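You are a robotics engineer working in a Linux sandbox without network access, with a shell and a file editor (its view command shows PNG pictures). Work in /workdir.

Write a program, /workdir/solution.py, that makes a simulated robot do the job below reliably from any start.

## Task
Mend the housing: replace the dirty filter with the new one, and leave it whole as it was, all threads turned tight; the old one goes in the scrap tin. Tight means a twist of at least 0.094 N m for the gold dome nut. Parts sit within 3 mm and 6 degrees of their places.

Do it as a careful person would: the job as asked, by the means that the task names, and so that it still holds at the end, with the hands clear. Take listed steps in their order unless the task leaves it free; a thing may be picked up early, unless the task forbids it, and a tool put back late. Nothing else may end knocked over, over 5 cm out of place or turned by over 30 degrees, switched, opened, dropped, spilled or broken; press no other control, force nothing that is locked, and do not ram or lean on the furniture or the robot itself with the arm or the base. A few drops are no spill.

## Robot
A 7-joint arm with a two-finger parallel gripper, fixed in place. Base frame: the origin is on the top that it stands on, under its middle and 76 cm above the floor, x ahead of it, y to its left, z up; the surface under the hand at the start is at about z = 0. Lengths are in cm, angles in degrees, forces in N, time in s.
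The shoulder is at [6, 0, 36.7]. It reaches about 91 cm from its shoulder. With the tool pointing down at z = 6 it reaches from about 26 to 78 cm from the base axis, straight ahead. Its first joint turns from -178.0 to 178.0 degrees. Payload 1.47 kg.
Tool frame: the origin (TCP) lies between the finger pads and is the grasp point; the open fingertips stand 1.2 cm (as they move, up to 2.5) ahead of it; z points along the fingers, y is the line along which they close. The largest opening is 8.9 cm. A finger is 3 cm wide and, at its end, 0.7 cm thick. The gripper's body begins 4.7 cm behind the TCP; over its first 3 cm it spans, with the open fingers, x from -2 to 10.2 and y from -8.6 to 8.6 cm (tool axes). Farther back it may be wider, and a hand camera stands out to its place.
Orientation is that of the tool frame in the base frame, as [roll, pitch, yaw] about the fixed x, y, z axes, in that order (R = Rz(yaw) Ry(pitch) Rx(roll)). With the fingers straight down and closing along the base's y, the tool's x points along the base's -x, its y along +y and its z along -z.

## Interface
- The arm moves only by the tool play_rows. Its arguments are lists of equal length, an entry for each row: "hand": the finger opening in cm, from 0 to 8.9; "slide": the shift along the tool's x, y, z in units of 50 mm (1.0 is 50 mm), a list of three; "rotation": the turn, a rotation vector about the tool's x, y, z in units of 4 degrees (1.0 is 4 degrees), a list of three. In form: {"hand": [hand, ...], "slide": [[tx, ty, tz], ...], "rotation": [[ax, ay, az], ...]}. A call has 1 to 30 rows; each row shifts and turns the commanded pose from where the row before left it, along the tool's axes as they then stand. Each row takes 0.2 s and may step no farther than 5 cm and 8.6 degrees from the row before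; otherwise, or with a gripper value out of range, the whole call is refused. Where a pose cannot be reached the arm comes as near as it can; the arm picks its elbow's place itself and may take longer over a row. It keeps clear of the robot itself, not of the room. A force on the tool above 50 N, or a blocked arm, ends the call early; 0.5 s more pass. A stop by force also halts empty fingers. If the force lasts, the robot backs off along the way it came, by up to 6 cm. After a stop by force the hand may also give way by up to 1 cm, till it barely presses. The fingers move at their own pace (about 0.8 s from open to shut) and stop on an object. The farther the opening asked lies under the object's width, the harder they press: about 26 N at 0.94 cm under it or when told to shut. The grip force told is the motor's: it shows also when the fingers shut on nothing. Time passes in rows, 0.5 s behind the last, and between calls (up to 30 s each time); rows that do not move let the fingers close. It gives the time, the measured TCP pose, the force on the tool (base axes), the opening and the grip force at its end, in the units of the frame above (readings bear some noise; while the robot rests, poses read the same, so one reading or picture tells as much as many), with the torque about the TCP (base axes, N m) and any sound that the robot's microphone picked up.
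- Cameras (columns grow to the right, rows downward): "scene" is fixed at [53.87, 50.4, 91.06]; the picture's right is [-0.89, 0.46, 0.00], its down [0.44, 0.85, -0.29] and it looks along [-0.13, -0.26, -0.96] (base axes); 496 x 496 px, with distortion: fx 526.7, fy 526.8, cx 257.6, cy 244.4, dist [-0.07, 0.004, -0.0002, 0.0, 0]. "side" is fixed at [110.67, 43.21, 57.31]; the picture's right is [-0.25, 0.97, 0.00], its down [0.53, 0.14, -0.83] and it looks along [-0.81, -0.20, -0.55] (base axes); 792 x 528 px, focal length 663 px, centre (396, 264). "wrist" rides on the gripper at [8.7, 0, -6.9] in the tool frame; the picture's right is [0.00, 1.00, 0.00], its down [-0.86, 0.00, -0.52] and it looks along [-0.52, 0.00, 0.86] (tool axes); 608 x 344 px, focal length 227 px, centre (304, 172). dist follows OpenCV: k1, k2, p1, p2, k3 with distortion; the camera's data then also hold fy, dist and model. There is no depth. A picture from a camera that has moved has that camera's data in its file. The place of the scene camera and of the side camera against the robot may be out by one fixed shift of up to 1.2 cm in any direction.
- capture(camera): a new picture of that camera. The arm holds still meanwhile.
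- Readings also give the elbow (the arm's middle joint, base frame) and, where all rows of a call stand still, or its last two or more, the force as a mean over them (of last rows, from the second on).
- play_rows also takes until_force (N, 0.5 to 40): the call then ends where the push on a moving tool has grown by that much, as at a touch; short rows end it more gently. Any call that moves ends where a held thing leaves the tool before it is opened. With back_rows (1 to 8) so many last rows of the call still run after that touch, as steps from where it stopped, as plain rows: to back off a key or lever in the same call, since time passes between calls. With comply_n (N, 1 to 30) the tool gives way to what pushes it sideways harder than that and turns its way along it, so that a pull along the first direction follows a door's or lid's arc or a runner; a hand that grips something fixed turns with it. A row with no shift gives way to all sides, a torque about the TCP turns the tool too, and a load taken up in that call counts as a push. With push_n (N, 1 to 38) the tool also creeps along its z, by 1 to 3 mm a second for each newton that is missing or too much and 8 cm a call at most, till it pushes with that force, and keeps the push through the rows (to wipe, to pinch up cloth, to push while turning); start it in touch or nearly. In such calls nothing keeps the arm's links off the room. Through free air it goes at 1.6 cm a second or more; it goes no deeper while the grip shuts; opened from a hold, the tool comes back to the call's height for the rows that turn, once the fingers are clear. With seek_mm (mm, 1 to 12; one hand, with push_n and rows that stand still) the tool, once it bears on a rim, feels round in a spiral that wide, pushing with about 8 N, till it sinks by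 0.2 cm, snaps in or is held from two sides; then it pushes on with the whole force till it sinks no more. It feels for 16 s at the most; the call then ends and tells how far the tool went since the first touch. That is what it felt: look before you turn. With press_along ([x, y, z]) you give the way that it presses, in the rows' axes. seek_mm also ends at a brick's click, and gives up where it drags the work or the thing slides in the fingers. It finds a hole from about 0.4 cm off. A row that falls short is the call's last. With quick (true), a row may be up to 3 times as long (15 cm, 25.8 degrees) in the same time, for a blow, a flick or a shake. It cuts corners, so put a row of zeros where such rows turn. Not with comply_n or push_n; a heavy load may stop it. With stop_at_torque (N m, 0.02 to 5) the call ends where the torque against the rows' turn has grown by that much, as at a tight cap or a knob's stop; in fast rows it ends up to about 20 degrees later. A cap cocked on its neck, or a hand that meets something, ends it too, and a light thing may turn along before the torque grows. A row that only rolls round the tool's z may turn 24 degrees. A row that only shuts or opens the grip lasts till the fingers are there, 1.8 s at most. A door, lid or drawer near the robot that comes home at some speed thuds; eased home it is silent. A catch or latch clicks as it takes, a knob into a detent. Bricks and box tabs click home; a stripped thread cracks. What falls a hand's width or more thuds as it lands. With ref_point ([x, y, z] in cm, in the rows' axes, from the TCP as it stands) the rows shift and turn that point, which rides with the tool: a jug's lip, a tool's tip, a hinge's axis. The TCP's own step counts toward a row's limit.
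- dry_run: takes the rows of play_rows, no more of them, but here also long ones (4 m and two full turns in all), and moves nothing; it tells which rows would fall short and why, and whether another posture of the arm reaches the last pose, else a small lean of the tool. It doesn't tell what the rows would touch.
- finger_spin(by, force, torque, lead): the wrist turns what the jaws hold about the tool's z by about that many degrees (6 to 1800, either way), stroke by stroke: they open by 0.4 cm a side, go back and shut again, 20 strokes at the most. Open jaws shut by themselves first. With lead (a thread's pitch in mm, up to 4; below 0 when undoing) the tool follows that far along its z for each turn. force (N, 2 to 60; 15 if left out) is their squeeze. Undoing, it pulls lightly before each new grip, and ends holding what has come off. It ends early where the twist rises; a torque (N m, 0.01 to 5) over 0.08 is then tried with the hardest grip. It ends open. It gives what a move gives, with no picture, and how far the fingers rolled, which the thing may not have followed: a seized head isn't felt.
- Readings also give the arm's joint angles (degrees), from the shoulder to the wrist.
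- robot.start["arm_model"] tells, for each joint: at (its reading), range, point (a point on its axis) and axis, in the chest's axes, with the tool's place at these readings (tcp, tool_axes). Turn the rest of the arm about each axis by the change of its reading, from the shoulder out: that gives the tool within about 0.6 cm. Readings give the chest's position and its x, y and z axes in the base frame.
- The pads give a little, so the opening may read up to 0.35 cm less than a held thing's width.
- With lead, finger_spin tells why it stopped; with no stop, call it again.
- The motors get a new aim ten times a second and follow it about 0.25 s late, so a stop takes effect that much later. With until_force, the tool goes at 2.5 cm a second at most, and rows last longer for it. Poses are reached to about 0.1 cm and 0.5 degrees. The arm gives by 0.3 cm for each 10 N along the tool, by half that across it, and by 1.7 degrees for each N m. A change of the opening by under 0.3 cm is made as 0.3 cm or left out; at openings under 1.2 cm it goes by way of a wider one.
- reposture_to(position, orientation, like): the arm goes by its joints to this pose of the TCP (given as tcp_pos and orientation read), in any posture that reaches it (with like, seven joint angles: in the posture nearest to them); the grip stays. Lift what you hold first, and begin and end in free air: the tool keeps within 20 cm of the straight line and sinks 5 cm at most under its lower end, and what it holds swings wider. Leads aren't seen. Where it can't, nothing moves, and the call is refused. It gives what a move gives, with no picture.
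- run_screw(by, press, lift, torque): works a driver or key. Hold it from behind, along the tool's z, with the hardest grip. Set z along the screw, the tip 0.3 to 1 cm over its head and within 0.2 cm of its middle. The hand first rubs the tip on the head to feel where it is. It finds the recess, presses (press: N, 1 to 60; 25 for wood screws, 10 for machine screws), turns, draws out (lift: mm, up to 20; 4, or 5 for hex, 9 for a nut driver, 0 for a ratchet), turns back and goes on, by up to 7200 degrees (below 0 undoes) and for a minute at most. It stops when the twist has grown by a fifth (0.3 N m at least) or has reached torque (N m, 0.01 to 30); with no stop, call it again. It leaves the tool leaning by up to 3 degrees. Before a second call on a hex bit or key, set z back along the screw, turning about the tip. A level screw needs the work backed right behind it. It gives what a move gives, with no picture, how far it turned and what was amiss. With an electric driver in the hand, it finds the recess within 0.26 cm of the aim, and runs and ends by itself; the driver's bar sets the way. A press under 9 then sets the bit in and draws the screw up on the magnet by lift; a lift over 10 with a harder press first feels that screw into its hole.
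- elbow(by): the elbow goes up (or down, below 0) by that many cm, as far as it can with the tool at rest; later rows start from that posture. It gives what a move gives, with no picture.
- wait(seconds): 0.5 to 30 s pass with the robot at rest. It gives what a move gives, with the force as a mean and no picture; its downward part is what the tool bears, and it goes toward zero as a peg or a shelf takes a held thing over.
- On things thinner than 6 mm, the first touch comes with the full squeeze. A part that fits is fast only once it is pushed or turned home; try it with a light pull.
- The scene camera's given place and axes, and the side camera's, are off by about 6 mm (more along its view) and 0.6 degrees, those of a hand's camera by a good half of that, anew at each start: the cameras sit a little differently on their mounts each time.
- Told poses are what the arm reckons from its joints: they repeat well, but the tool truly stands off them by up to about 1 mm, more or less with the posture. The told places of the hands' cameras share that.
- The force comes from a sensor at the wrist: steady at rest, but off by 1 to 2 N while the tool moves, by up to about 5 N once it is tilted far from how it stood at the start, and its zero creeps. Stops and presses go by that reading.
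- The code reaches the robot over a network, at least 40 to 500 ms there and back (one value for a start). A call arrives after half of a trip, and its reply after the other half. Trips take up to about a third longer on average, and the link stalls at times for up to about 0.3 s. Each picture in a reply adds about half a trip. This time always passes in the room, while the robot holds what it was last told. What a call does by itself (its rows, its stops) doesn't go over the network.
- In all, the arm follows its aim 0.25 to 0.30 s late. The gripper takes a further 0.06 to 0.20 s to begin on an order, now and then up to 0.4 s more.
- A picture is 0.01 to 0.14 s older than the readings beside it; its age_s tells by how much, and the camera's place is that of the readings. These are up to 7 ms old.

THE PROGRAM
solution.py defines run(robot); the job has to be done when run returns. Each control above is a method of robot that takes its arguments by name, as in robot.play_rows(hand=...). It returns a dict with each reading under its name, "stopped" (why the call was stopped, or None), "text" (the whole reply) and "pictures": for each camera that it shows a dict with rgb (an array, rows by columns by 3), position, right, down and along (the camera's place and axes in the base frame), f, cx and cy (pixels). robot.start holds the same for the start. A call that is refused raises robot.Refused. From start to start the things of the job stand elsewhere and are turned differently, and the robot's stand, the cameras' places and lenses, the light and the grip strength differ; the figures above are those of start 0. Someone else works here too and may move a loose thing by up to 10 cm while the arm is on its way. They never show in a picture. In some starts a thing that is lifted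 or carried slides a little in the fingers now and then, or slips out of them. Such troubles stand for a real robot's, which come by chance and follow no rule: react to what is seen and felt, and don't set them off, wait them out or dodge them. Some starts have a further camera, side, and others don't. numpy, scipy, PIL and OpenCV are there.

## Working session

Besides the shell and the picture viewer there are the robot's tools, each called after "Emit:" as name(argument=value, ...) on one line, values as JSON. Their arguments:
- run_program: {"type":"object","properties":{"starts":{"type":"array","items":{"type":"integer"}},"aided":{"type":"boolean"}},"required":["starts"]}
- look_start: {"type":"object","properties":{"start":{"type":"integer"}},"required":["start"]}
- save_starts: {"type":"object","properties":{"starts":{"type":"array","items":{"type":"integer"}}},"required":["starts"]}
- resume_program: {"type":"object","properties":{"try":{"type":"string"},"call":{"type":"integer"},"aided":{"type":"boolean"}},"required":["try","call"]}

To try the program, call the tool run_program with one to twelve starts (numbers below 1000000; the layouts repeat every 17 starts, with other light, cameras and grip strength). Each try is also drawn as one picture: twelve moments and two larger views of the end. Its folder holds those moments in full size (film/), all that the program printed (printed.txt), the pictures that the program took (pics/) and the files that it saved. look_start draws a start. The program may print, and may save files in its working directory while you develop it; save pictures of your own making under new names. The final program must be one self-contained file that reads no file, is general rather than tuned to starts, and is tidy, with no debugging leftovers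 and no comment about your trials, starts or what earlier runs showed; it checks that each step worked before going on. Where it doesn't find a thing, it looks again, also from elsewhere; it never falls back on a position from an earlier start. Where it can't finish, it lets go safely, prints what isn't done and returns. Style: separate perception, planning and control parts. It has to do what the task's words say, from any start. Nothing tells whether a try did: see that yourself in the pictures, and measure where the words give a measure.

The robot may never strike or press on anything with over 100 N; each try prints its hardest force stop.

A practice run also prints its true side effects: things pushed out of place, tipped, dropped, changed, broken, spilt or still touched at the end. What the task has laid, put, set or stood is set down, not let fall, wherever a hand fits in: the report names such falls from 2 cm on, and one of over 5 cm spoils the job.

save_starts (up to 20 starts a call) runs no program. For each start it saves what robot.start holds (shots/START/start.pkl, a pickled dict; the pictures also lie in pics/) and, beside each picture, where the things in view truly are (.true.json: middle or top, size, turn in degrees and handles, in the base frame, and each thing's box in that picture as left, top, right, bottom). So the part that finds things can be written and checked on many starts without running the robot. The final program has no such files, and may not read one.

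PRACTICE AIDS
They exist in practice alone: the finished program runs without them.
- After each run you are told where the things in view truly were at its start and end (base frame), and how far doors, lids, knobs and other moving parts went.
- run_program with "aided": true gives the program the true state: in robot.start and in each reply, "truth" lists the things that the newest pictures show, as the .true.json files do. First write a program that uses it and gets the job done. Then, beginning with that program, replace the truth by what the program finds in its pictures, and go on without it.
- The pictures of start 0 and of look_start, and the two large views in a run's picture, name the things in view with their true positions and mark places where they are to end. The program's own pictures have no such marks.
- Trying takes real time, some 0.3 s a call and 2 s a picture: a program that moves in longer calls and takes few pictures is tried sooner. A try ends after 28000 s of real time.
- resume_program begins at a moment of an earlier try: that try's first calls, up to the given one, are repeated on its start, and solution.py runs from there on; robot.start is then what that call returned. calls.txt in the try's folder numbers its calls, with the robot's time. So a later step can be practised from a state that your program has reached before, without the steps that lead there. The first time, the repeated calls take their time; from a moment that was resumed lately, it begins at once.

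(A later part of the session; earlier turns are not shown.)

```bash
cd /workdir && cat src/0_head.py src/1_see.py
```

```text
"""Replace the oil filter of an engine side cover.

The file has four parts: the shapes of things, perception, planning and control.
Lengths are in cm, angles in degrees, forces in N and torques in N m.
"""
from contextlib import suppress
from dataclasses import dataclass, field, replace
from functools import cache
from heapq import heappop, heappush
from itertools import chain, islice, product

import cv2
import numpy as np
from scipy.optimize import least_squares
from scipy.sparse.csgraph import dijkstra
from scipy.spatial.transform import Rotation


# ======================================================================================
# Geometry and the shapes of things
# ======================================================================================

UP = np.array([0.0, 0.0, 1.0])


def turn(axes, degrees):
    return Rotation.from_euler(axes, degrees, degrees=True).as_matrix()


def wrap(angle, period=360.0):
    return (angle + period / 2) % period - period / 2


def azimuth(vector):
    return float(np.degrees(np.arctan2(vector[1], vector[0])))


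def at_height(point, z):
    return np.array([point[0], point[1], z], float)


def apart(a, b):
    """Distance seen from above."""
    return np.linalg.norm(np.asarray(a)[..., :2] - np.asarray(b)[..., :2], axis=-1)


def ring(radius, z, count=32, x=0.0, phase=0.0):
    angles = np.radians(phase) + np.arange(count) * 2 * np.pi / count
    return np.c_[x + radius * np.cos(angles), radius * np.sin(angles), np.full(count, z)]


def level_grid(centre, half, step):
    """A square of points on a level plane; rows run along y and columns along x."""
    count = int(round(half / step))
    x, y = np.meshgrid(*[np.arange(-count, count + 1) * step] * 2)
    return centre + np.stack([x, y, 0 * x], -1)


def hand_axes(heading, pitch=0.0):
    """The tool pointing down, its camera toward `heading` and raised by `pitch`."""
    return turn("z", heading) @ np.diag([1.0, -1.0, -1.0]) @ turn("y", pitch)


def heading_of(R):
    return azimuth(R[:, 1]) + 90


@dataclass
class Pose:
    p: np.ndarray
    R: np.ndarray = field(default_factory=lambda: np.eye(3))

    def __call__(self, points):
        return np.asarray(points, float) @ self.R.T + self.p

    def __matmul__(self, other):
        return Pose(self(other.p), self.R @ other.R)

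    def inverse(self):
        return Pose(-self.R.T @ self.p, self.R.T)

    def shifted(self, vector):
        return Pose(self.p + vector, self.R)

    @property
    def yaw(self):
        return azimuth(self.R[:, 0])

    @property
    def tilt(self):
        return float(np.degrees(np.arccos(np.clip(self.R[2, 2], -1, 1))))


@dataclass
class Slab:
    """A level rectangle: the pose of its middle and half of its sides."""
    pose: Pose
    half: np.ndarray

    def inset(self, points):
        """How far points lie inside it, seen from above."""
        return np.min(self.half - np.abs(self.pose.inverse()(points)[..., :2]), -1)


@dataclass
class Shape:
    """A part, with its origin in its middle and its z along its axis. It is gripped along y."""
    name: str
    solids: list          # the corner points of each convex piece
    circles: list         # (x, z, radius) of the round edges on its ends
    footprint: list       # (x, radius) of discs that cover it from above
    pinches: list         # (point, direction, width) of all ways to get it between the fingers
    colour: str
    height: float
    width: float          # between the fingers
    opening: float        # of the fingers that go round it
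    hang: float           # of its middle under the TCP when it is held upright
    period: float         # the turn after which it can be gripped the same way; 0 if round
    held_support: float   # the least edge support with which it shows between the fingers

    @property
    def corners(self):
        return np.vstack(self.solids)


def crosswise(width, points, spins=range(0, 180, 15)):
    return [(np.array(point, float), turn("z", spin)[:, 1], width) for point in points for spin in spins]


def endwise(height):
    return [(np.zeros(3), UP, height)]


# The cover's frame has its origin on the bore's axis, level with the tops of the seven
# bolt bosses, and its x toward the big dome.
BOSSES = np.array([(-1.2, 4.83, 0), (-1.2, -4.83, 0), (5.79, 6.21, 0), (5.79, -6.21, 0),
                   (14.0, 5.52, 0), (14.0, -5.52, 0), (16.8, 0, 0)])
BOSS_HOLE, BOSS_RADIUS = 0.33, 0.65
STUDS = (-3.6, 3.6)
THREAD_PITCH = 0.125
NUT_TRAVEL = 0.7           # from its seat to the tip of the stud

# Heights in the cover's frame.
BENCH_Z, BOARD_Z, MAT_Z, PLATE_Z = -2.72, -1.52, -1.32, 0.1
TIN_FLOOR_Z, TIN_RIM_Z = -1.12, 1.48
BORE_FLOOR_Z, CAP_SEAT_Z, NUT_SEAT_Z, CAP_TOP_Z, STUD_TOP_Z = 0.28, 3.08, 4.68, 4.73, 5.58

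# The cover as upright cylinders: (x, y, top, radius).
COVER_BULK = np.array(
    [(x, 0, STUD_TOP_Z, 0.45) for x in STUDS] + [(x, 0, CAP_SEAT_Z, 0.9) for x in STUDS]
    + [(0, 0, CAP_SEAT_Z, 2.6), (10.6, 0, 1.8, 5.3), (10.6, 0, 2.8, 4.2)]
    + [(x, 0, PLATE_Z, 4.65 + 0.17 * x) for x in np.linspace(-0.4, 10.3, 6)]
    + [(*boss, BOSS_RADIUS) for boss in BOSSES])
DOME_TINT = np.array([1.05, 1.0, 0.96])
MAT_MIDDLE, MAT_HALF = np.array([5.7, 0, MAT_Z]), np.array([11.4, 7.5])
BOARD_HALF = np.array([25.5, 11.5])

NUT = Shape(
    "nut",
    solids=[np.vstack([ring(0.73, -0.8, 6, phase=30), ring(0.73, 0.05, 6, phase=30)]
                      + [ring(0.61 * np.cos(a), 0.18 + 0.61 * np.sin(a), 16)
                         for a in np.radians([0, 22, 44, 66, 85])])],
    circles=[], footprint=[(0, 0.8)], pinches=crosswise(1.3, [(0, 0, -0.35)]) + endwise(1.6),
    colour="gold", height=1.6, width=1.3, opening=2.8, hang=1.95, period=60, held_support=0.28)
CAP = Shape(
    "cap",
    solids=[np.vstack([ring(2.58, -0.8, 48), ring(2.58, 0.58, 48), ring(2.44, 0.85, 48)])]
    + [np.vstack([ring(0.89, -0.8, 24, x), ring(0.89, 0.79, 24, x)]) for x in STUDS],
    circles=[(x, z, radius) for x in STUDS for z in (-0.8, 0.79) for radius in (0.445, 0.89)],
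    footprint=[(0, 2.6)] + [(x, 0.9) for x in STUDS],
    pinches=(crosswise(5.2, [(0, 0, 0)], (0, 22, -22, 45, -45)) + endwise(1.65)
             + [pinch for x in STUDS for pinch in crosswise(1.78, [(x, 0, 0)], (0, 20, -20))]),
    colour="grey", height=1.6, width=5.2, opening=7.0, hang=1.65, period=180, held_support=0.2)
CAP_DISC = replace(CAP, solids=CAP.solids[:1], circles=[(0, -0.8, 2.58), (0, 0.85, 2.44)])
CAP_RECESS = 1.87          # the radius of the hollow in its underside
NEW_FILTER = Shape(
    "new filter",
    solids=[np.vstack([ring(1.85, -2.0, 48), ring(1.85, 2.0, 48)])],
    circles=[(0, z, radius) for z in (-2.0, 2.0) for radius in (0.84, 1.85)], footprint=[(0, 1.9)],
    pinches=crosswise(3.8, [(0, 0, z) for z in (-1.2, 0, 1.2)]) + endwise(4.0),
    colour="gold", height=4.0, width=3.8, opening=5.5, hang=3.4, period=0, held_support=0.35)
OLD_FILTER = replace(NEW_FILTER, name="dirty filter", colour="dark")


# ======================================================================================
# Perception
# ======================================================================================

class View:
    """A picture and its camera; `mount` corrects the camera's told pose, `gains` its colours."""

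    def __init__(self, picture, mount=np.zeros(6), gains=np.ones(3)):
        self.picture, self.gains = picture, gains
        self.rgb = (picture["rgb"] * gains).astype(np.float32)
        red, green, blue = np.moveaxis(self.rgb, 2, 0)
        light = (red + green + blue) / 3
        # Lightness, goldness (about nil on wood) and redness, for the light around each pixel.
        self.colour = np.dstack([light, 2.5 * (0.73 * green - blue), 1.5 * (red - green)])
        self.colour /= cv2.GaussianBlur(light, (0, 0), 8)[..., None] + 20
        self.remount(mount)

    def remount(self, mount):
        axes = np.array([self.picture[k] for k in ("right", "down", "along")], float).T
        told = Pose(np.array(self.picture["position"], float), Rotation.from_matrix(axes).as_matrix())
        self.mount, self.camera = mount, told @ Pose(mount[:3], Rotation.from_rotvec(mount[3:]).as_matrix())

    def project(self, points):
        pic = self.picture
        local = (points - self.camera.p) @ self.camera.R
        depth = np.maximum(local[..., 2], 1e-3)
        x, y = local[..., 0] / depth, local[..., 1] / depth
        if pic.get("dist") is not None:
            k1, k2, p1, p2, k3 = pic["dist"]
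            r2 = np.minimum(x * x + y * y, 1.5)
            gain = 1 + r2 * (k1 + r2 * (k2 + r2 * k3))
            x, y = (x * gain + 2 * p1 * x * y + p2 * (r2 + 2 * x * x),
                    y * gain + 2 * p2 * x * y + p1 * (r2 + 2 * y * y))
        return np.stack([pic["cx"] - 0.5 + pic["f"] * x,
                         pic["cy"] - 0.5 + pic.get("fy", pic["f"]) * y], -1)

    def shows(self, points, margin=0):
        pixels = self.project(points)
        size = np.array(self.rgb.shape[1::-1])
        return np.all((pixels >= margin) & (pixels <= size - 1 - margin), -1)

    def sample(self, points, image):
        return read_pixels(image, self.project(points))

    def without(self, things):
        """This view with things painted over in grey; each is given by its corner points."""
        rgb, grey = self.picture["rgb"].copy(), (110, 110, 110)
        for corners in things:
            hull = cv2.convexHull(np.rint(self.project(corners)).clip(-5000, 5000).astype(np.int32))
            cv2.polylines(cv2.fillConvexPoly(rgb, hull, grey), [hull], True, grey, 4)
        return View({**self.picture, "rgb": rgb}, self.mount, self.gains)


def read_pixels(image, pixels):
    pixels = np.clip(pixels, -10, 10000).astype(np.float32)
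    return cv2.remap(image, pixels[..., 0], pixels[..., 1], cv2.INTER_LINEAR,
                     borderMode=cv2.BORDER_REPLICATE)


# ---- The cover, by its bolt bosses ---------------------------------------------------

def boss_likeness(view, grid, step):
    """How much each point of a level grid looks like the middle of a boss."""
    r = np.linalg.norm(level_grid(np.zeros(3), 0.88, step), axis=-1)
    soft = max(0.08, 1.5 * step)
    template = (np.clip((r - BOSS_HOLE) / soft + 0.5, 0, 1)
                * np.clip((BOSS_RADIUS - r) / soft + 0.5, 0, 1))
    mask = (r < 0.84).astype(np.float32)
    template = ((template - template[mask > 0].mean()) * mask).astype(np.float32)
    grey = view.sample(grid, view.rgb.mean(2))
    mean = cv2.filter2D(grey, -1, mask / mask.sum())
    variance = cv2.filter2D(grey * grey, -1, mask / mask.sum()) - mean * mean
    likeness = cv2.filter2D(grey, -1, template / np.linalg.norm(template))
    return likeness / np.sqrt((np.maximum(variance, 0) + 36) * mask.sum()) * view.shows(grid, 3)


def search_cover(view, centre, half):
    """The best place for the pattern of bosses in a square, as (score, pose)."""
    grid = level_grid(centre, half, 0.1)
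    likeness = np.maximum(boss_likeness(view, grid, 0.1), 0)
    likeness = cv2.blur(cv2.dilate(likeness, np.ones((5, 5))), (3, 3))[::2, ::2]
    grid, pad, size = grid[::2, ::2], 60, len(likeness)
    padded = np.pad(likeness, pad)
    middle = np.array([8.0, 0, 0])
    best = (0.0, None)
    for yaw in np.arange(-180, 180, 1.5):
        R = turn("z", yaw)
        shifts = np.rint((BOSSES - middle) @ R.T / 0.2).astype(int) + pad
        total = sum(padded[j:j + size, i:i + size] for i, j, _ in shifts) / len(BOSSES)
        if total.max() > best[0]:
            cell = np.unravel_index(total.argmax(), total.shape)
            best = (float(total.max()), Pose(grid[cell] - R @ middle, R))
    return best


def sight_bosses(view, cover, reach):
    """(boss, pixel) for each boss that shows within `reach` of where it is expected."""
    step, rim, sightings = 0.04, 22, []
    for boss in BOSSES:
        if not view.shows(cover(boss), 12):
            continue
        grid = level_grid(cover(boss), reach + rim * step, step)
        likeness = boss_likeness(view, grid, step)[rim:-rim, rim:-rim]
        j, i = np.unravel_index(likeness.argmax(), likeness.shape)
        if likeness[j, i] < 0.62 or min(i, j) == 0 or max(i, j) == len(likeness) - 1:
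            continue
        fine = [0.5 * (a - c) / (a - 2 * b + c - 1e-9)
                for a, b, c in (likeness[j, i - 1:i + 2], likeness[j - 1:j + 2, i])]
        sightings.append((boss, view.project(grid[j + rim, i + rim] + step * np.r_[fine, 0])))
    return sightings


def track_cover(view, cover, reach):
    """The cover's pose from one calibrated view, or None if too few bosses agree."""
    sightings = sight_bosses(view, cover, reach)
    if len(sightings) < 2:
        return None
    bosses, pixels = map(np.array, zip(*sightings))

    def pose(x):
        return Pose(at_height(x, cover.p[2]), turn("z", x[2]))

    fit = least_squares(lambda x: (view.project(pose(x)(bosses)) - pixels).ravel(),
                        [*cover.p[:2], cover.yaw], loss="soft_l1", f_scale=0.3)
    agreeing = np.linalg.norm(fit.fun.reshape(-1, 2), axis=1) < 1.0
    unmoved = apart(pose(fit.x)(BOSSES), cover(BOSSES)).max() < 0.5
    return pose(fit.x) if agreeing.sum() >= (2 if unmoved else 3) else None


def calibrate(views, cover):
    """The hand camera's mount and the cover's pose that explain all views, or None."""
    def pose(x):
        return Pose(x[6:9], turn("z", x[9]))

    def misses(x, sightings):
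        rows = []
        for view, seen in zip(views, sightings):
            view.remount(x[:6])
            rows += [view.project(pose(x)(boss)) - pixel for boss, pixel in seen]
        return np.concatenate(rows + [x[:3] * 0.3, x[3:6] * 15])

    x = np.r_[np.zeros(6), cover.p, cover.yaw]
    for reach in (1.3, 0.6, 0.3):
        sightings = [sight_bosses(view, pose(x), reach) for view in views]
        if sum(map(len, sightings)) < 2.5 * len(views):
            return None
        x = least_squares(misses, x, args=(sightings,), loss="soft_l1", f_scale=0.3).x
        misses(x, sightings)
    confirmed = sum(len(seen) >= 2 for seen in sightings)
    return (x[:6], pose(x)) if confirmed >= len(views) - 1 else None


def colour_gains(view, cover):
    """What takes the colour cast out of the camera's pictures, judged by the cover's grey dome."""
    dome = cover(np.vstack([ring(radius, 2.7, x=10.6) for radius in (1.5, 2.5, 3.5)]))
    seen = np.median(view.sample(dome[None], view.rgb)[0], axis=0) + 1
    return DOME_TINT * seen[1] / seen


# ---- Loose parts, by their edges -----------------------------------------------------

def visible_edges(shape, pose, view):
    """Points on the part's edges in its own frame: places, tangents, and which are outline."""
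    flat = [view.project(pose(solid)).astype(np.float32) for solid in shape.solids]
    hulls = [cv2.convexHull(f, returnPoints=False).ravel() for f in flat]
    places, tangents = [], []
    for k, (solid, hull) in enumerate(zip(shape.solids, hulls)):
        corners = solid[np.r_[hull, hull[0]]]
        run = np.r_[0, np.cumsum(np.linalg.norm(np.diff(flat[k][np.r_[hull, hull[0]]], axis=0), axis=1))]
        count = int(np.clip(run[-1] / 3, 30, 80))
        for s in (np.arange(count) + 0.5) * run[-1] / count:
            i = min(np.searchsorted(run, s) - 1, len(hull) - 1)
            side = corners[i + 1] - corners[i]
            place = corners[i] + side * (s - run[i]) / (run[i + 1] - run[i] + 1e-9)
            pixel = tuple(map(float, view.project(pose(place))))
            if all(cv2.pointPolygonTest(flat[m][hulls[m]], pixel, False) < 0
                   for m in range(len(flat)) if m != k):
                places.append(place)
                tangents.append(side / np.linalg.norm(side))
    outline = len(places)
    eye = pose.inverse()(view.camera.p)
    for x, z, radius in shape.circles:
        if (eye[2] - z) * np.sign(z) > 0.15 * np.linalg.norm(eye):
            places += list(ring(radius, z, 20, x))
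            tangents += list(ring(1, 0, 20, phase=90))
    return np.array(places), np.array(tangents), np.arange(len(places)) < outline


def edge_support(shape, edges, view, image, span, places, rotations):
    """For each of many poses, how well the picture's edges follow the part's (0 to 1)."""
    points, tangents, outline = edges
    world = points @ rotations.transpose(0, 2, 1) + places[:, None]
    pixels = view.project(world)
    along = view.project(world + 0.05 * tangents @ rotations.transpose(0, 2, 1)) - pixels
    along *= span / (np.linalg.norm(along, axis=-1, keepdims=True) + 1e-9)
    outward = np.stack([along[..., 1], -along[..., 0]], -1)
    step = read_pixels(image, pixels - outward) - read_pixels(image, pixels + outward)
    drift = read_pixels(image, pixels - along) - read_pixels(image, pixels + along)
    strength = np.linalg.norm(step, axis=-1) - np.linalg.norm(drift, axis=-1)
    if shape.colour == "gold":
        strength = np.where(outline, step[..., 1] + 0.3 * strength, strength)
    return np.mean(strength / (np.abs(strength) + 0.3), axis=1)


def fit_part(shape, views, guess, shift, twist, frame=np.eye(3), rounds=12):
    """Refine a part's pose till its edges lie on those in the pictures: (support, pose).

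    `shift` and `twist` tell how far off the guess may be along and about the axes of `frame`.
    """
    random = np.random.default_rng(0)
    spread = np.r_[shift, np.radians(twist)]
    free = spread > 0
    mean, scatter = np.zeros(free.sum()), np.eye(free.sum())

    def poses(samples):
        offsets = np.zeros((len(samples), 6))
        offsets[:, free] = samples * spread[free]
        return (guess.p + offsets[:, :3] @ frame.T,
                Rotation.from_rotvec(offsets[:, 3:] @ frame.T).as_matrix() @ guess.R)

    def best_pose():
        places, rotations = poses(mean[None])
        return Pose(places[0], rotations[0])

    for index in range(rounds):
        if index % 3 == 0:
            blur, span = (1.6, 2.2) if index == 0 else (0.7, 1.1)
            looks = [(visible_edges(shape, best_pose(), view), view,
                      cv2.GaussianBlur(view.colour, (0, 0), blur), span) for view in views]
        samples = random.multivariate_normal(mean, scatter, 100 * free.sum())
        support = np.mean([edge_support(shape, *look, *poses(samples)) for look in looks], axis=0)
        elite = samples[np.argsort(0.004 * (samples ** 2).sum(1) - support)[:len(samples) // 12]]
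        mean, scatter = elite.mean(0), 0.25 * scatter + np.cov(elite.T)
    support = np.mean([edge_support(shape, *look, *poses(mean[None])) for look in looks])
    return float(support), best_pose()


def has_colour(shape, rgb):
    red, green, blue = np.moveaxis(rgb + 2, -1, 0)
    if shape.colour == "gold":
        return (blue < 0.62 * green) & (green > 0.6 * red)
    if shape.colour == "grey":
        return (blue > 0.8 * red) & (green > 65)
    return (green < 85) & (red < 1.7 * green) & (red > green)


def colour_share(shape, view, points):
    """The share of the points at which the picture has the part's colour."""
    return float(has_colour(shape, view.sample(points[None], view.rgb)).mean())


def lying(heading):
    """A part on its side, with its top end toward `heading`."""
    return turn("yz", [90, heading])


def resting(shape, pose, floor):
    """A part's pose once it has come to rest at that height, on an end or on its side."""
    if shape is CAP or abs(pose.R[2, 2]) > 0.7:
        over = 180 if shape is CAP and pose.tilt > 90 else 0
        return Pose(at_height(pose.p, floor + shape.height / 2), turn("xz", [over, pose.yaw]))
    return Pose(at_height(pose.p, floor + shape.width / 2), lying(azimuth(pose.R[:, 2])))


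def other_ways(shape, pose, floor):
    """Poses in which a part at about this place might have been mistaken for this one."""
    if shape is NUT:
        return [resting(shape, Pose(pose.p, R), floor) for R in [np.eye(3), *map(lying, range(0, 360, 40))]]
    return [Pose(pose.p + 0.5 * UP, turn("zyz", [-heading, 30, heading]) @ pose.R) for heading in range(0, 360, 60)]


def coloured_pixels(shape, view):
    return has_colour(shape, cv2.GaussianBlur(view.rgb, (0, 0), 1.0)).astype(np.float32)


def rough_support(shape, views, images, places, R):
    """The edge support, in blurred pictures, of a part turned to R at each of some nearby places."""
    middle = Pose(places.mean(0), R)
    return sum(edge_support(shape, [e[::2] for e in visible_edges(shape, middle, view)],
                            view, image, 2.2, places, R[None]) for view, image in zip(views, images))


def promising_poses(shape, views, images, places, R):
    """(rough support, pose) of the best of the places in each tile of the bench."""
    found, tiles = [], np.floor(places[:, 0] / 8) * 1000 + np.floor(places[:, 1] / 8)
    for tile in np.unique(tiles):
        batch = places[tiles == tile]
        support = rough_support(shape, views, images, batch, R)
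        found += [(support[i], Pose(batch[i], R)) for i in np.argsort(-support)[:30]]
    return found


def best_distinct(found, keep, distance, likeness):
    """The best of (support, pose) pairs, leaving out poses much like a better one."""
    chosen = []
    for _, pose in sorted(found, key=lambda entry: -entry[0]):
        if len(chosen) < keep and not any(
                apart(pose.p, other.p) < distance and pose.R[:, 2] @ other.R[:, 2] > likeness for other in chosen):
            chosen.append(pose)
    return chosen


def search_resting(shape, view, centre, half, ground):
    """The likeliest poses of a part that rests flat on `ground(points)` near `centre`."""
    step = 0.15 if shape is NUT else 0.3
    ways = [(turn("z", yaw), shape.height / 2) for yaw in np.arange(0, shape.period or 1, 15)]
    if shape is not CAP:
        ways += [(lying(heading), shape.width / 2) for heading in range(0, 360, 20)]
    floor = level_grid(centre, half, step)
    floor[..., 2] = ground(floor)
    coloured, image, found = coloured_pixels(shape, view), cv2.GaussianBlur(view.colour, (0, 0), 1.4), []
    for R, height in ways:
        grid = floor + height * UP
        share = cv2.blur(view.sample(grid, coloured), (int(0.7 * shape.width / step) | 1,) * 2)
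        found += promising_poses(shape, [view], [image], grid[(share > 0.55) & view.shows(grid, 5)], R)
    return best_distinct(found, 4, shape.width, 0.5)


def search_leaning(shape, views, centre, half, ground):
    """The same for a part that leans on something; the cap is found by its disc, then by its ears."""
    floor = level_grid(centre, half, 0.4).reshape(-1, 3)
    floor[:, 2] = ground(floor)
    places = np.vstack([floor + height * UP for height in (0.9, 1.9, 2.9, 3.9)])
    likely = np.ones(len(places), bool)
    for view in views:
        share = view.sample(places[None], cv2.blur(coloured_pixels(shape, view), (15, 15)))[0]
        likely &= (share > 0.55) & view.shows(places, 10)
    images = [cv2.GaussianBlur(view.colour, (0, 0), 1.8) for view in views]
    body, found, poses = CAP_DISC if shape is CAP else shape, [], []
    for tilt, count in ((18, 6), (36, 11), (54, 15), (72, 18), (90, 20)):
        for heading in np.arange(count) * 360 / count:
            found += promising_poses(body, views, images, places[likely], turn("yz", [tilt, heading]))
    for guess in best_distinct(found, 16, 1.5, 0.85):
        pose = fit_part(body, views, guess, (0.3, 0.3, 0.5), (8, 8, 8), rounds=6)[1]
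        spins = [pose.R @ turn("z", spin) for spin in np.arange(0, shape.period or 1, 12)]
        poses.append(Pose(pose.p, max(spins, key=lambda R: rough_support(shape, views, images, pose.p[None], R))))
    return poses


def fit_loose_part(shape, views, guess, ground):
    """(support, pose) of a part seen from several sides; one that rests flat is put flat."""
    support, pose = fit_part(shape, views, guess, (0.4, 0.4, 0.6), (9, 9, 10))
    flat = resting(shape, pose, ground(pose.p))
    gap, likeness = abs(flat.p[2] - pose.p[2]), abs(flat.R[:, 2] @ pose.R[:, 2])
    if gap < 0.6 and likeness > 0.93:
        flat_support, flat = fit_part(shape, views, flat, (0.3, 0.3, 0), (0, 0, 8))
        if flat_support > support - 0.05 or (gap < 0.25 and likeness > 0.995):
            return max(support, flat_support), flat
    return support, pose


def right_side_of_cap(views, pose):
    """The cap's pose, or that pose turned over, by whether the face in view has the recess."""
    def facing(view):
        eye = pose.inverse()(view.camera.p)
        return eye[2] / np.linalg.norm(eye)

    view, over = max(views, key=lambda view: abs(facing(view))), Pose(np.zeros(3), turn("x", 180))
    face = pose if facing(view) > 0 else pose @ over
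    rings = face([ring(radius, 0.82, 48) for radius in CAP_RECESS + np.linspace(-0.27, 0.27, 7)])
    light = view.sample(rings, view.rgb.mean(2))
    contrast = np.median(np.abs(light[2:] - light[:-2]).max(0)) / np.median(light)
    return face @ over if contrast > 0.12 else face


def locate_part(shape, views, guesses, ground, is_likely):
    """(support, pose) of the best fit from any of the guesses to a pose that `is_likely`."""
    def best_fit(guesses):
        fits = [fit_loose_part(shape, views, guess, ground) for guess in guesses]
        return max((fit for fit in fits if is_likely(fit[1])), key=lambda fit: fit[0], default=(0.0, None))

    support, pose = best_fit(guesses)
    if pose and support < 0.55:
        rival = best_fit(other_ways(shape, pose, ground(pose.p)))
        if rival[0] > support + 0.03:
            support, pose = rival
    return support, right_side_of_cap(views, pose) if pose and shape is CAP else pose


def filter_in_bore(shape, view, seat):
    """Whether the top of that filter shows where it stands out of the bore."""
    top = replace(shape, solids=[np.vstack([ring(1.85, 1.6, 48), ring(1.85, 2.0, 48)])])
    support, pose = fit_part(top, [view], seat, (0.2, 0.2, 0), (0, 0, 0))
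    return support > 0.25 and colour_share(shape, view, pose(ring(1.35, 2.0))) > 0.6


# ---- The board, the tin and the leaflet, by their colours ----------------------------

def largest_slab(mask, grid, yaw):
    """The rectangle round the biggest patch of a mask, its x nearest to `yaw`; or None."""
    mask = cv2.morphologyEx(mask.astype(np.uint8), cv2.MORPH_OPEN, np.ones((3, 3)))
    count, labels, stats, _ = cv2.connectedComponentsWithStats(mask)
    if count < 2:
        return None
    points = grid[labels == 1 + stats[1:, cv2.CC_STAT_AREA].argmax()]
    R = turn("z", yaw + wrap(cv2.minAreaRect(points[:, :2].astype(np.float32))[2] - yaw, 90))
    low, high = (points @ R).min(0), (points @ R).max(0)
    return Slab(Pose(R @ (low + high) / 2, R), (high - low)[:2] / 2)


def find_tin(view, cover, least=4.0):
    """The rim of the red tin, or None; `least` is smaller where the hand hides some of it."""
    grid = level_grid(cover([8, 0, TIN_RIM_Z]), 40, 0.2)
    red, green, _ = np.moveaxis(view.sample(grid, view.rgb), -1, 0)
    tin = largest_slab((red > 1.7 * green + 8) & view.shows(grid), grid, cover.yaw)
    return tin if tin and least < tin.half.min() and tin.half.max() < 7 else None


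def find_board(view, cover):
    """The top of the wooden board that the cover lies on, or None."""
    middle = cover([4, 0, BOARD_Z])
    grid = level_grid(middle, 38, 0.25)
    rgb = view.sample(grid, cv2.GaussianBlur(view.rgb, (0, 0), 1.0)) + 2
    warmth = np.log(rgb[..., 0] / rgb[..., 2])
    wooden = (warmth > 0.3) & (rgb[..., 1] > 0.65 * rgb[..., 0]) & view.shows(grid)
    near = wooden & (apart(grid, middle) < 14)
    if near.sum() < 200:
        return None
    wooden &= warmth > np.median(warmth[near]) - 0.11
    wooden &= rgb[..., 1] > 0.68 * np.median(rgb[near][:, 1])
    board = largest_slab(wooden, grid, cover.yaw)
    return board if board and np.abs(board.half - BOARD_HALF).max() < 2.5 else None


def find_leaflet(view, board):
    """The white leaflet's lower edge behind the board, as a pose with its x along it; or None."""
    along = np.linspace([-12, 0, 0], [14, 0, 0], 53)
    light = view.rgb.min(2)

    def contrast(line):
        inside, outside = view.sample(line([along + [0, y, 0] for y in (-0.15, 0.15)]), light)
        return np.mean((inside - outside) / (inside + outside + 20))

    lines = [board.pose @ Pose(np.array([0, -board.half[1] - gap, BENCH_Z - BOARD_Z + 0.3]), R)
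             for R in turn("z", np.arange(-9, 9.1, 0.6)[:, None]) for gap in np.arange(1.2, 8, 0.06)]
    best = max(lines, key=contrast)
    return best if contrast(best) > 0.06 else None
```

```bash
cd /workdir && cat src/2_plan.py
```

```text
# ======================================================================================
# Planning
# ======================================================================================

SHOULDER = np.array([6.0, 0.0, 36.7])
WRIST_BACK, WRIST_ASIDE = 24.7, 7.6      # the wrist joint stands behind and beside the TCP
UPPER_ARM, FOREARM, FOREARM_KINK = 29.8, 35.1, 12.75
ARM_LENGTH = 62.5          # from the shoulder to the wrist joint, with the elbow still bent
ARM_FOLDED = 23.0          # the least distance between the two, seen from above
HALF_STROKE = 120          # of the last joint, either side of its middle
STEEPEST, LOWEST = 65, -18     # pitches at which the hand clears a level top
PITCHES = (LOWEST, 0, 15, 30, 45, 55, STEEPEST)
DRAG = 2.6                 # how far a part is dragged out of a corner

# The hand behind the fingers as boxes in the tool frame: (least x, most x, half width, most z, least z).
HAND_BOXES = [(-2.2, 10.5, 8.6, -4.7, -8.0), (-5.0, 12.0, 8.6, -8.0, -12.0), (-5.5, 5.5, 5.5, -12.0, -30.0)]
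HAND_CAMERA = np.array([8.7, 0.0, -6.9])


class Trouble(Exception):
    """A step did not work and cannot be put right."""


@dataclass(eq=False)
class Part:
    """A loose thing of the job. Off the housing, `pose` is where it was last seen or put."""
    shape: Shape
    seat: Pose             # its place on the housing, in the cover's frame
    mounted: bool = True
    pose: Pose = None
    rise: float = 0.0      # of a nut on its stud, over its seat
    twist: float = 0.0     # that a nut has been tightened with
    detours: int = 0       # how often it has been set down since it was last held the usual way
    tried: list = field(default_factory=list)      # (its place, the tool's pose) of failed holds


@dataclass
class Hold:
    """A way to get hold of a part; only the usual one is exact enough for fitting it."""
    tool: Pose
    shape: Shape           # with the width and opening of this hold
    awkwardness: float = 0.0
    drag: np.ndarray = None        # if it is not gripped, but dragged this far under a fingertip

    @property
    def usual(self):
        return self.awkwardness == 0


def new_part(shape, foot, x=0.0, mounted=True):
    return Part(shape, Pose(np.array([x, 0, foot + shape.height / 2])), mounted)


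@dataclass
class Workplace:
    """What is known of the bench."""
    parts: list
    cover: Pose = None
    board: Slab = None
    mat: Slab = None
    tin: Slab = None
    leaflet: Pose = None

    def level(self, z):
        return self.cover.p[2] + z

    def seat(self, part):
        return self.cover @ part.seat

    def pose_of(self, part):
        return self.seat(part).shifted(part.rise * UP) if part.mounted else part.pose

    def is_covered(self, part):
        """Whether another loose part lies over this one."""
        return any(apart(other.pose.p, part.pose.p) < 4 and other.pose.p[2] > part.pose.p[2] + 0.3
                   for other in self.parts if not other.mounted)

    def cylinders(self, leave_out):
        """The cover and the parts as upright cylinders (middle of the top, radius)."""
        things = list(zip(self.cover(COVER_BULK[:, :3]), COVER_BULK[:, 3]))
        for part in self.parts:
            pose = self.pose_of(part)
            if part is not leave_out and pose is not None:
                top = pose(part.shape.corners)[:, 2].max()
                things += [(at_height(pose([x, 0, 0]), top), radius * (1.5 if 20 < pose.tilt < 160 else 1))
                           for x, radius in part.shape.footprint]
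        return things

    def ground(self, points, margin=0.0, leave_out=None):
        """The height of the tallest thing within `margin` of each point."""
        behind = margin - self.leaflet.inverse()(points)[..., 1]
        in_tin = self.tin.inset(points)
        layers = [(behind > 0, self.level(BENCH_Z) + behind / 0.59),      # the leaflet leans back
                  (apart(points, np.zeros(2)) < 19 + margin, 12.0),       # the robot's stand
                  (self.board.inset(points) > -margin, self.level(BOARD_Z)),
                  (self.mat.inset(points) > -margin, self.level(MAT_Z)),
                  (in_tin > 0, self.level(TIN_FLOOR_Z)),
                  (np.abs(in_tin - 0.2) < margin + 0.2, self.level(TIN_RIM_Z))]
        layers += [(apart(points, top) < radius + margin, top[2])
                   for top, radius in self.cylinders(leave_out)]
        height = self.level(BENCH_Z)
        for covered, top in layers:
            height = np.where(covered, np.maximum(height, top), height)
        return height


def bearing(point):
    """The heading at which the last joint stands in its middle."""
    return azimuth(point - SHOULDER)


def wound_heading(tool):
    """The tool's heading, within half a turn of that."""
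    return bearing(tool.p) + wrap(heading_of(tool.R) - bearing(tool.p))


def outward(point):
    return turn("z", bearing(point))[:, 0]


def overreach(tool):
    """How much farther out the tool is than the arm reaches at ease; below 0 if it is too near."""
    wrist = tool([0, 0, -WRIST_BACK])
    span = np.sqrt(max(0.0, ARM_LENGTH ** 2 - (wrist[2] - SHOULDER[2]) ** 2))
    distance = apart(wrist, SHOULDER)
    return distance - np.clip(distance, ARM_FOLDED, max(ARM_FOLDED, span + WRIST_ASIDE))


def wrist_twist(tool):
    """About how far the last joint stands from its middle; a leaning hand turns it a long way."""
    aside = -outward(tool.p)
    for _ in range(3):
        wrist = tool([0, 0, -WRIST_BACK]) + WRIST_ASIDE * aside
        span = np.linalg.norm(wrist - SHOULDER)
        bend = np.arccos(np.clip((FOREARM ** 2 + span ** 2 - UPPER_ARM ** 2) / (2 * FOREARM * span), -1, 1))
        slant = max(0.1, np.arccos((SHOULDER - wrist)[2] / span) - bend - np.radians(FOREARM_KINK))
        x, y, _ = (np.cos(slant) * UP - np.sin(slant) * outward(wrist)) @ tool.R
        aside = tool.R @ [x, y, 0] / np.hypot(x, y)
    return abs(azimuth([-x, y]))


def within_reach(tool):
    """The tool's pose, shifted toward the robot or away from it till it is within reach."""
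    return tool.shifted(-overreach(tool) * outward(tool.p))


def leaned(tool, pivot):
    """The tool's pose, tilted about a point till it is within reach."""
    angle = np.clip(overreach(tool) / WRIST_BACK, -0.45, 0.45)
    R = Rotation.from_rotvec(angle * np.cross(outward(tool.p), UP)).as_matrix()
    return Pose(pivot + R @ (tool.p - pivot), R @ tool.R)


def poses_along(start, heading, points, R, step, swing_step):
    """Poses from `start`, wound to `heading`, along a line of points, turning evenly to R."""
    line = np.vstack([start.p, points])
    run = np.r_[0, np.cumsum(np.linalg.norm(np.diff(line, axis=0), axis=1) + 1e-9)]
    headings = np.array([heading, wound_heading(Pose(line[-1], R))])
    leans = np.array([Rotation.from_matrix(hand_axes(h).T @ axes).as_rotvec(degrees=True)
                      for h, axes in zip(headings, (start.R, R))])
    swing = abs(headings[1] - headings[0]) + np.linalg.norm(leans[1] - leans[0])
    count = int(np.ceil(max(run[-1] / step, swing / swing_step)))
    poses = []
    for share in np.arange(1, count + 1) / count:
        mix = np.array([1 - share, share])
        lean = Rotation.from_rotvec(mix @ leans, degrees=True).as_matrix()
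        poses.append(Pose(np.array([np.interp(share * run[-1], run, column) for column in line.T]),
                          hand_axes(mix @ headings) @ lean))
    return poses


def cheapest_first(candidates, further_cost):
    """From (first cost, candidate) pairs, yield the candidates in the order of their whole cost."""
    heap = []
    for index, (least, candidate) in enumerate(sorted(candidates, key=lambda entry: entry[0])):
        while heap and heap[0][0] <= least:
            yield heappop(heap)[2]
        if (cost := least + further_cost(candidate)) < np.inf:
            heappush(heap, (cost, index, candidate))
    while heap:
        yield heappop(heap)[2]


# ---- The hand among the things

def finger_tip(opening):
    """How far the fingertips stand ahead of the TCP; they swing forward as they close."""
    return np.sqrt(5.5 ** 2 - (opening / 2 - 0.9) ** 2) - 3


def finger_points(opening):
    """Points on the tips and backs of the wedge-shaped fingers, in the tool frame."""
    section = [(0, 0)] + [(0.7 + 0.41 * back, back) for back in (0, 1, 2, 3.5, 5, 6.5)]
    return np.array([(x, side * (opening / 2 + thickness), finger_tip(opening) - back)
                     for x in np.linspace(-1.5, 1.5, 5) for side in (-1, 1) for thickness, back in section])


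@cache
def hand_points(*openings):
    """Points all over the hand, with the fingers at each of the openings."""
    points = [finger_points(opening) for opening in openings]
    for x0, x1, half, front, back in HAND_BOXES:
        axes = [np.linspace(a, b, int(abs(b - a) / step) + 2)
                for a, b, step in ((x0, x1, 1.4), (-half, half, 1.4), (front, back, 6))]
        points.append(np.stack(np.meshgrid(*axes), -1).reshape(-1, 3))
    return np.vstack(points)


def arm_cost(tool):
    """Low where the arm is at ease with the tool in this pose."""
    cramped = max(0.0, ARM_FOLDED + 5 - apart(tool([0, 0, -WRIST_BACK]), SHOULDER))
    return (np.interp(wrist_twist(tool), [0, HALF_STROKE, 160, 180], [0, 2.4, 22, 80])
            + 1.5 * cramped + 8 * abs(overreach(tool)))


def hand_cost(place, tool, shape, part):
    """Low where the hand, open or shut on `shape`, is clear of all things but the part."""
    points = tool(hand_points(shape.opening, shape.width))
    heights = place.ground(points, np.array([[0.2], [0.5], [1.5]]), part)
    return np.maximum(np.max(heights - points[:, 2], axis=1) + 0.1, 0) @ [60, 15, 4]


def turning_height(place, part, held, tool):
    """How high the TCP has to be for the hand to turn, with the part, between this pose and level."""
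    points = np.vstack([hand_points(part.shape.width), held(part.shape.corners)])
    lean = Rotation.from_matrix(tool.R.T @ hand_axes(heading_of(tool.R))).as_rotvec()
    if np.linalg.norm(lean) < 0.1:
        return tool.p[2]
    offsets = np.vstack([points @ (tool.R @ Rotation.from_rotvec(share * lean).as_matrix()).T
                         for share in np.linspace(0, 1, 5)])
    return np.max(place.ground(tool.p + offsets, 0.6, part) - offsets[:, 2]) + 0.5


# ---- Taking and putting down

def usual_holds(shape, pose):
    """From above, for an upright part; the first has the camera toward the part's x."""
    spins = np.arange(0, 360, shape.period or 15) if pose.tilt < 10 else []
    return [Hold(Pose(pose([0, 0, shape.hang]), pose.R @ hand_axes(spin)), shape) for spin in spins]


def makeshift_holds(part):
    """Any way to pinch a part that has fallen over, leans on something or stands in a corner."""
    shape, pose, holds = part.shape, part.pose, []
    for (point, direction, width), side in product(shape.pinches, (1, -1)):
        closing = side * pose.R @ direction
        roll = np.degrees(np.arcsin(np.clip(closing[2], -1, 1)))
        if abs(roll) > 48:
            continue
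        gripped = replace(shape, width=width, opening=width + (1.0 if shape is NUT else 1.3))
        level = hand_axes(azimuth(closing) + 90) @ turn("x", -roll)
        for pitch, aside, depth in product(PITCHES, (0, 0.9, -0.9), (0.7, 0.5, 0.25)):
            R = level @ turn("y", pitch)
            tool = Pose(pose(point) + R @ [aside, 0, depth - finger_tip(width)], R)
            held = tool.inverse() @ pose
            x, y, z = held(shape.corners).T
            if np.any((np.abs(x) < 1.6) & (z < finger_tip(width)) & (np.abs(y) > width / 2 + 0.2)):
                continue        # a finger would meet another piece of the part
            shaky = 3 * abs(aside) + 25 * (0.7 - depth) ** 2 + 2 * abs(point[0])
            righted = shape is OLD_FILTER or plan_release(shape, held)[1]
            holds.append(Hold(tool, gripped, 25 + 0.1 * abs(pitch) + 0.2 * abs(roll) + shaky
                              + (0 if righted else 20 + 80 * part.detours)))
    return holds


def dragging_holds(place, part):
    """Ways to put one fingertip on a part that lies in a tight corner, and drag it out."""
    holds, pose, heights = [], part.pose, part.pose(part.shape.corners)[:, 2]
    wide = replace(part.shape, width=7.0, opening=7.0)

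    def crowding(point):
        return np.sum(place.ground(point, np.array([1.2, 2.0, 3.0]), part).clip(heights.min()))

    for heading in range(0, 360, 15):
        way = turn("z", heading)[:, 0]
        blocked = place.ground(pose.p + np.outer([1, 1.5, 2, DRAG], way), 0.6, part) > heights.min() + 0.4
        if blocked.any() or crowding(pose.p + DRAG * way) > crowding(pose.p) - 2:
            continue
        for side, finger, lean, behind, aside in product((1, -1), (1, -1), (0, 12), (0.9, 0.5, 0.1), (0, 0.7, -0.7)):
            R = hand_axes(heading + 90 * side) @ turn("x", side * lean)
            tip = at_height(pose.p - behind * way, heights.max() - 0.2)
            tool = Pose(tip - R @ [aside, finger * (wide.width / 2 + 0.35), finger_tip(wide.width)], R)
            holds.append(Hold(tool, wide, 90 - 15 * behind + 4 * abs(aside), DRAG * way))
    return holds


def leaflet_holds(place, part):
    """Ways to ease the leaflet back with shut fingers, if the part has fallen between it and the board."""
    board, shut = place.board, replace(part.shape, width=0.0, opening=0.0)
    x, y, _ = board.pose.inverse()(part.pose.p)
    edge = board.pose([x, -board.half[1], 0])
    if y > -board.half[1] or place.leaflet.inverse()(edge)[1] > 4.5:
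        return []
    R = hand_axes(board.pose.yaw + 90)
    tips = [edge + board.pose.R @ [side * (part.shape.footprint[-1][0] + 4.5), -2.1, 0] for side in (1, -1)]
    return [Hold(Pose(at_height(tip, place.ground(tip, 1.5, part) + finger_tip(0) + 0.4), R), shut, 40,
                 -DRAG * board.pose.R[:, 1]) for tip in tips]


def plan_holds(place, part):
    """Holds, the best first: least awkward, clear of other things, and unlike those that failed."""
    pose = place.pose_of(part)
    holds = usual_holds(part.shape, pose)
    if part.mounted:
        return iter(holds)
    failures = [tool for point, tool in part.tried if apart(point, pose.p) < 0.6]

    def cost(hold):
        tool = hold.tool
        total = hand_cost(place, tool, hold.shape, part) + 40 * sum(
            np.linalg.norm(tool.p - other.p) < 1.5 and np.trace(tool.R.T @ other.R) > 2.8 for other in failures)
        if hold.drag is not None:       # shut fingers are meant to meet the leaflet
            return total + (hold.shape.width and hand_cost(place, tool.shifted(hold.drag), hold.shape, part))
        if hold.usual:      # it begins with a close look
            sight = np.linspace(pose.p, tool(HAND_CAMERA - 4 * UP), 30)
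            total += 20 * np.any(place.ground(sight, 0.3, part) > sight[:, 2])
        return total + 20 * len(failures)

    holds += makeshift_holds(part) + leaflet_holds(place, part)
    if part.shape is NUT:
        holds += dragging_holds(place, part)
    return cheapest_first([(hold.awkwardness + arm_cost(hold.tool), hold) for hold in holds], cost)


def plan_release(shape, held):
    """The hand's pitch for letting a held part go, and whether it then settles upright.

    Where the hand cannot stand it up straight, it is enough to bring it past its balance.
    """
    x, y, z = held.R[:, 2]
    if abs(y) > 0.75:       # it is held by its ends
        return 0.0, False
    upright = np.degrees(np.arctan2(x, -z))
    if shape.period == 0:   # a filter's ends are alike
        upright = wrap(upright - 25, 180) + 25
    balance = 71 if shape is CAP else 33
    pitch = np.clip(upright, LOWEST, np.clip(upright - 28, 30, STEEPEST))
    if abs(upright - pitch) < balance + 1:
        return pitch, True
    if shape is CAP and upright < 0:        # on end it raises the hand, which can then lean farther
        heights = hand_axes(0, upright + balance)[2]
        if np.min(hand_points(shape.width) @ heights) > np.min(held(shape.corners) @ heights):
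            return upright + balance, True
    return np.clip(wrap(upright, 180 if shape is CAP else 90), LOWEST, STEEPEST), False


def toppled(shape, pose, floor):
    """Where a part that is let go in this pose comes to rest, as it tips over its lowest edge."""
    corners, rest = pose(shape.corners), resting(shape, pose, floor)
    lever = pose.p - corners[corners[:, 2].argmin()]
    reach = np.sqrt(max(0.0, lever @ lever - (rest.p[2] - floor) ** 2))
    return rest.shifted((reach / (np.hypot(*lever[:2]) + 1e-6) - 1) * at_height(lever, 0))


def next_tools(shape, pose):
    """About where the tool has to be to take a resting part again, and if need be stand it up."""
    if holds := usual_holds(shape, pose):
        return [hold.tool for hold in holds[::1 if shape.period else 6]]
    if shape is CAP:
        axes = [hand_axes(pose.yaw + spin, 50) for spin in (-20, 0, 20, 160, 180, 200)]
        return [Pose(pose.p + 0.6 * UP - 2.5 * R[:, 2], R) for R in axes]
    flips = (0,) if shape is NUT else (0, 180)
    return [Pose(pose.p + 2.1 * UP, hand_axes(azimuth(pose.R[:, 2]) + flip)) for flip in flips]


def plan_parking(place, part, gripped, held, source, reserved=()):
    """The tool's poses for setting a held part down on the bare board near `source`, the best first."""
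    shape, board = part.shape, place.board
    pitch = plan_release(shape, held)[0]
    tops, radii = map(np.array, zip(*place.cylinders(part), *reserved))
    spots = board.pose(level_grid(np.zeros(3), 26, 1.3).reshape(-1, 3))
    lowest = np.min(np.vstack([held(shape.corners), finger_points(gripped.width)]) @ hand_axes(0, pitch)[2])

    def cost(tool):
        pose = toppled(shape, tool @ held, board.pose.p[2])
        for x, radius in shape.footprint:
            point = pose([x, 0, 0])
            if min(board.inset(point) - 0.6, -place.mat.inset(point), -place.tin.inset(point) - 1,
                   np.min(apart(point, tops) - radii) - 1.2) < radius + 0.5:
                return np.inf
        total = hand_cost(place, tool, gripped, part)
        if gripped is not shape:
            later = sorted(next_tools(shape, pose), key=arm_cost)[:4]
            total += min(arm_cost(other) + hand_cost(place, other, shape, part) for other in later)
        return total

    axes = [hand_axes(board.pose.yaw + heading, pitch) for heading in range(0, 360, 30)]
    tools = [(spot, Pose(spot - at_height(R @ held.p, lowest), R))
             for spot in spots[board.inset(spots) > 3.2] for R in axes]
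    return cheapest_first([(apart(spot, source) + arm_cost(tool), tool) for spot, tool in tools], cost)


# ---- Carrying

def plan_route(place, part, held, start, end):
    """TCP points that carry a part from over `start` to over `end`, as low as things allow.

    A part that slips out of the fingers comes to least harm from low over a level top, so the
    route goes round tall things, and rather on the leaflet's side than along the bench's edge.
    """
    shape, step = part.shape, 0.25
    corners = held(shape.corners)
    discs = [(apart(corners, np.zeros(2)).max(), corners[:, 2].max())]
    discs += [(np.hypot(1.5, shape.width / 2 + thickness), finger_tip(shape.width) - back)
              for thickness, back in ((0.8, 0), (2.2, 2), (3.6, 4))]
    grid = place.cover(level_grid(np.array([4.0, 0, 0]), 42, step))
    needed = np.max([place.ground(grid, radius + 0.6, part) + depth + 0.7 for radius, depth in discs], axis=0)
    needed = np.maximum(needed, place.level(STUD_TOP_Z + 1.3) - 4.7)
    fall = needed - corners[:, 2].max() - place.level(BOARD_Z)
    edgeward = np.clip(place.board.pose.inverse()(grid)[..., 1] / 5 + 1.2, 0.6, 2.5)
    risk = (1 + edgeward * np.maximum(fall - 1.5, 0) + 3 * np.clip(1.5 - place.board.inset(grid), 0, 3)
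            + 5 * np.clip(ARM_FOLDED + 4 - apart(grid, SHOULDER), 0, 5))

    def look_up(table, points):
        cells = (place.cover.inverse()(points)[..., :2] - [4, 0]) / step + len(table) // 2
        cells = np.clip(np.rint(cells).astype(int), 0, len(table) - 1)
        return table[cells[..., 1], cells[..., 0]]

    nodes = place.cover(level_grid(np.zeros(3), 36, 3.0).reshape(-1, 3))
    nodes = np.vstack([start, end, nodes[place.board.inset(nodes) > 0]])
    lengths = apart(nodes[:, None], nodes[None])
    first, second = np.nonzero((lengths < 13) | (np.arange(len(nodes)) < 2)[:, None])
    shares = np.linspace(0.02, 0.98, 25)[None, :, None]
    samples = nodes[first, None] * (1 - shares) + nodes[second, None] * shares
    costs = np.zeros_like(lengths)
    costs[first, second] = lengths[first, second] * look_up(risk, samples).mean(1) + 1.0
    toward_end = dijkstra(costs, directed=False, indices=1, return_predecessors=True)[1]

    points, node = [nodes[0]], 0
    while node != 1:
        onward = toward_end[node]
        points += list(np.linspace(nodes[node], nodes[onward], int(lengths[node, onward] / 0.4) + 2)[1:])
        node = onward
    points = np.array(points)
    run = np.r_[0, np.cumsum(apart(points[1:], points[:-1]))]
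    points[:, 2] = np.max(look_up(needed, points)[None] - 2.5 * np.abs(run[:, None] - run[None]), axis=1)
    return points


def plan_scrapping(place, shape, held):
    """The tool's pose for setting a held part down in the tin."""
    R, spot = hand_axes(place.cover.yaw), at_height(place.tin.pose.p, place.level(TIN_FLOOR_Z))
    spot -= min(overreach(Pose(spot + 6 * UP, R)), 1.5) * outward(spot)
    R = leaned(Pose(spot + 6 * UP, R), spot).R
    lowest = (held(shape.corners) @ R.T)[:, 2].min()
    return Pose(spot - at_height(R @ held.p, lowest), R)


def plan_insertion(shape, held, goal, heading):
    """The tool's pose that brings a part, `held` in the tool frame, upright to `goal`."""
    if shape is CAP:
        heading += wrap(goal.yaw - azimuth(hand_axes(heading) @ held.R[:, 0]), 180)
    R = hand_axes(heading)
    return Pose(goal.p - R @ held.p, R)
```

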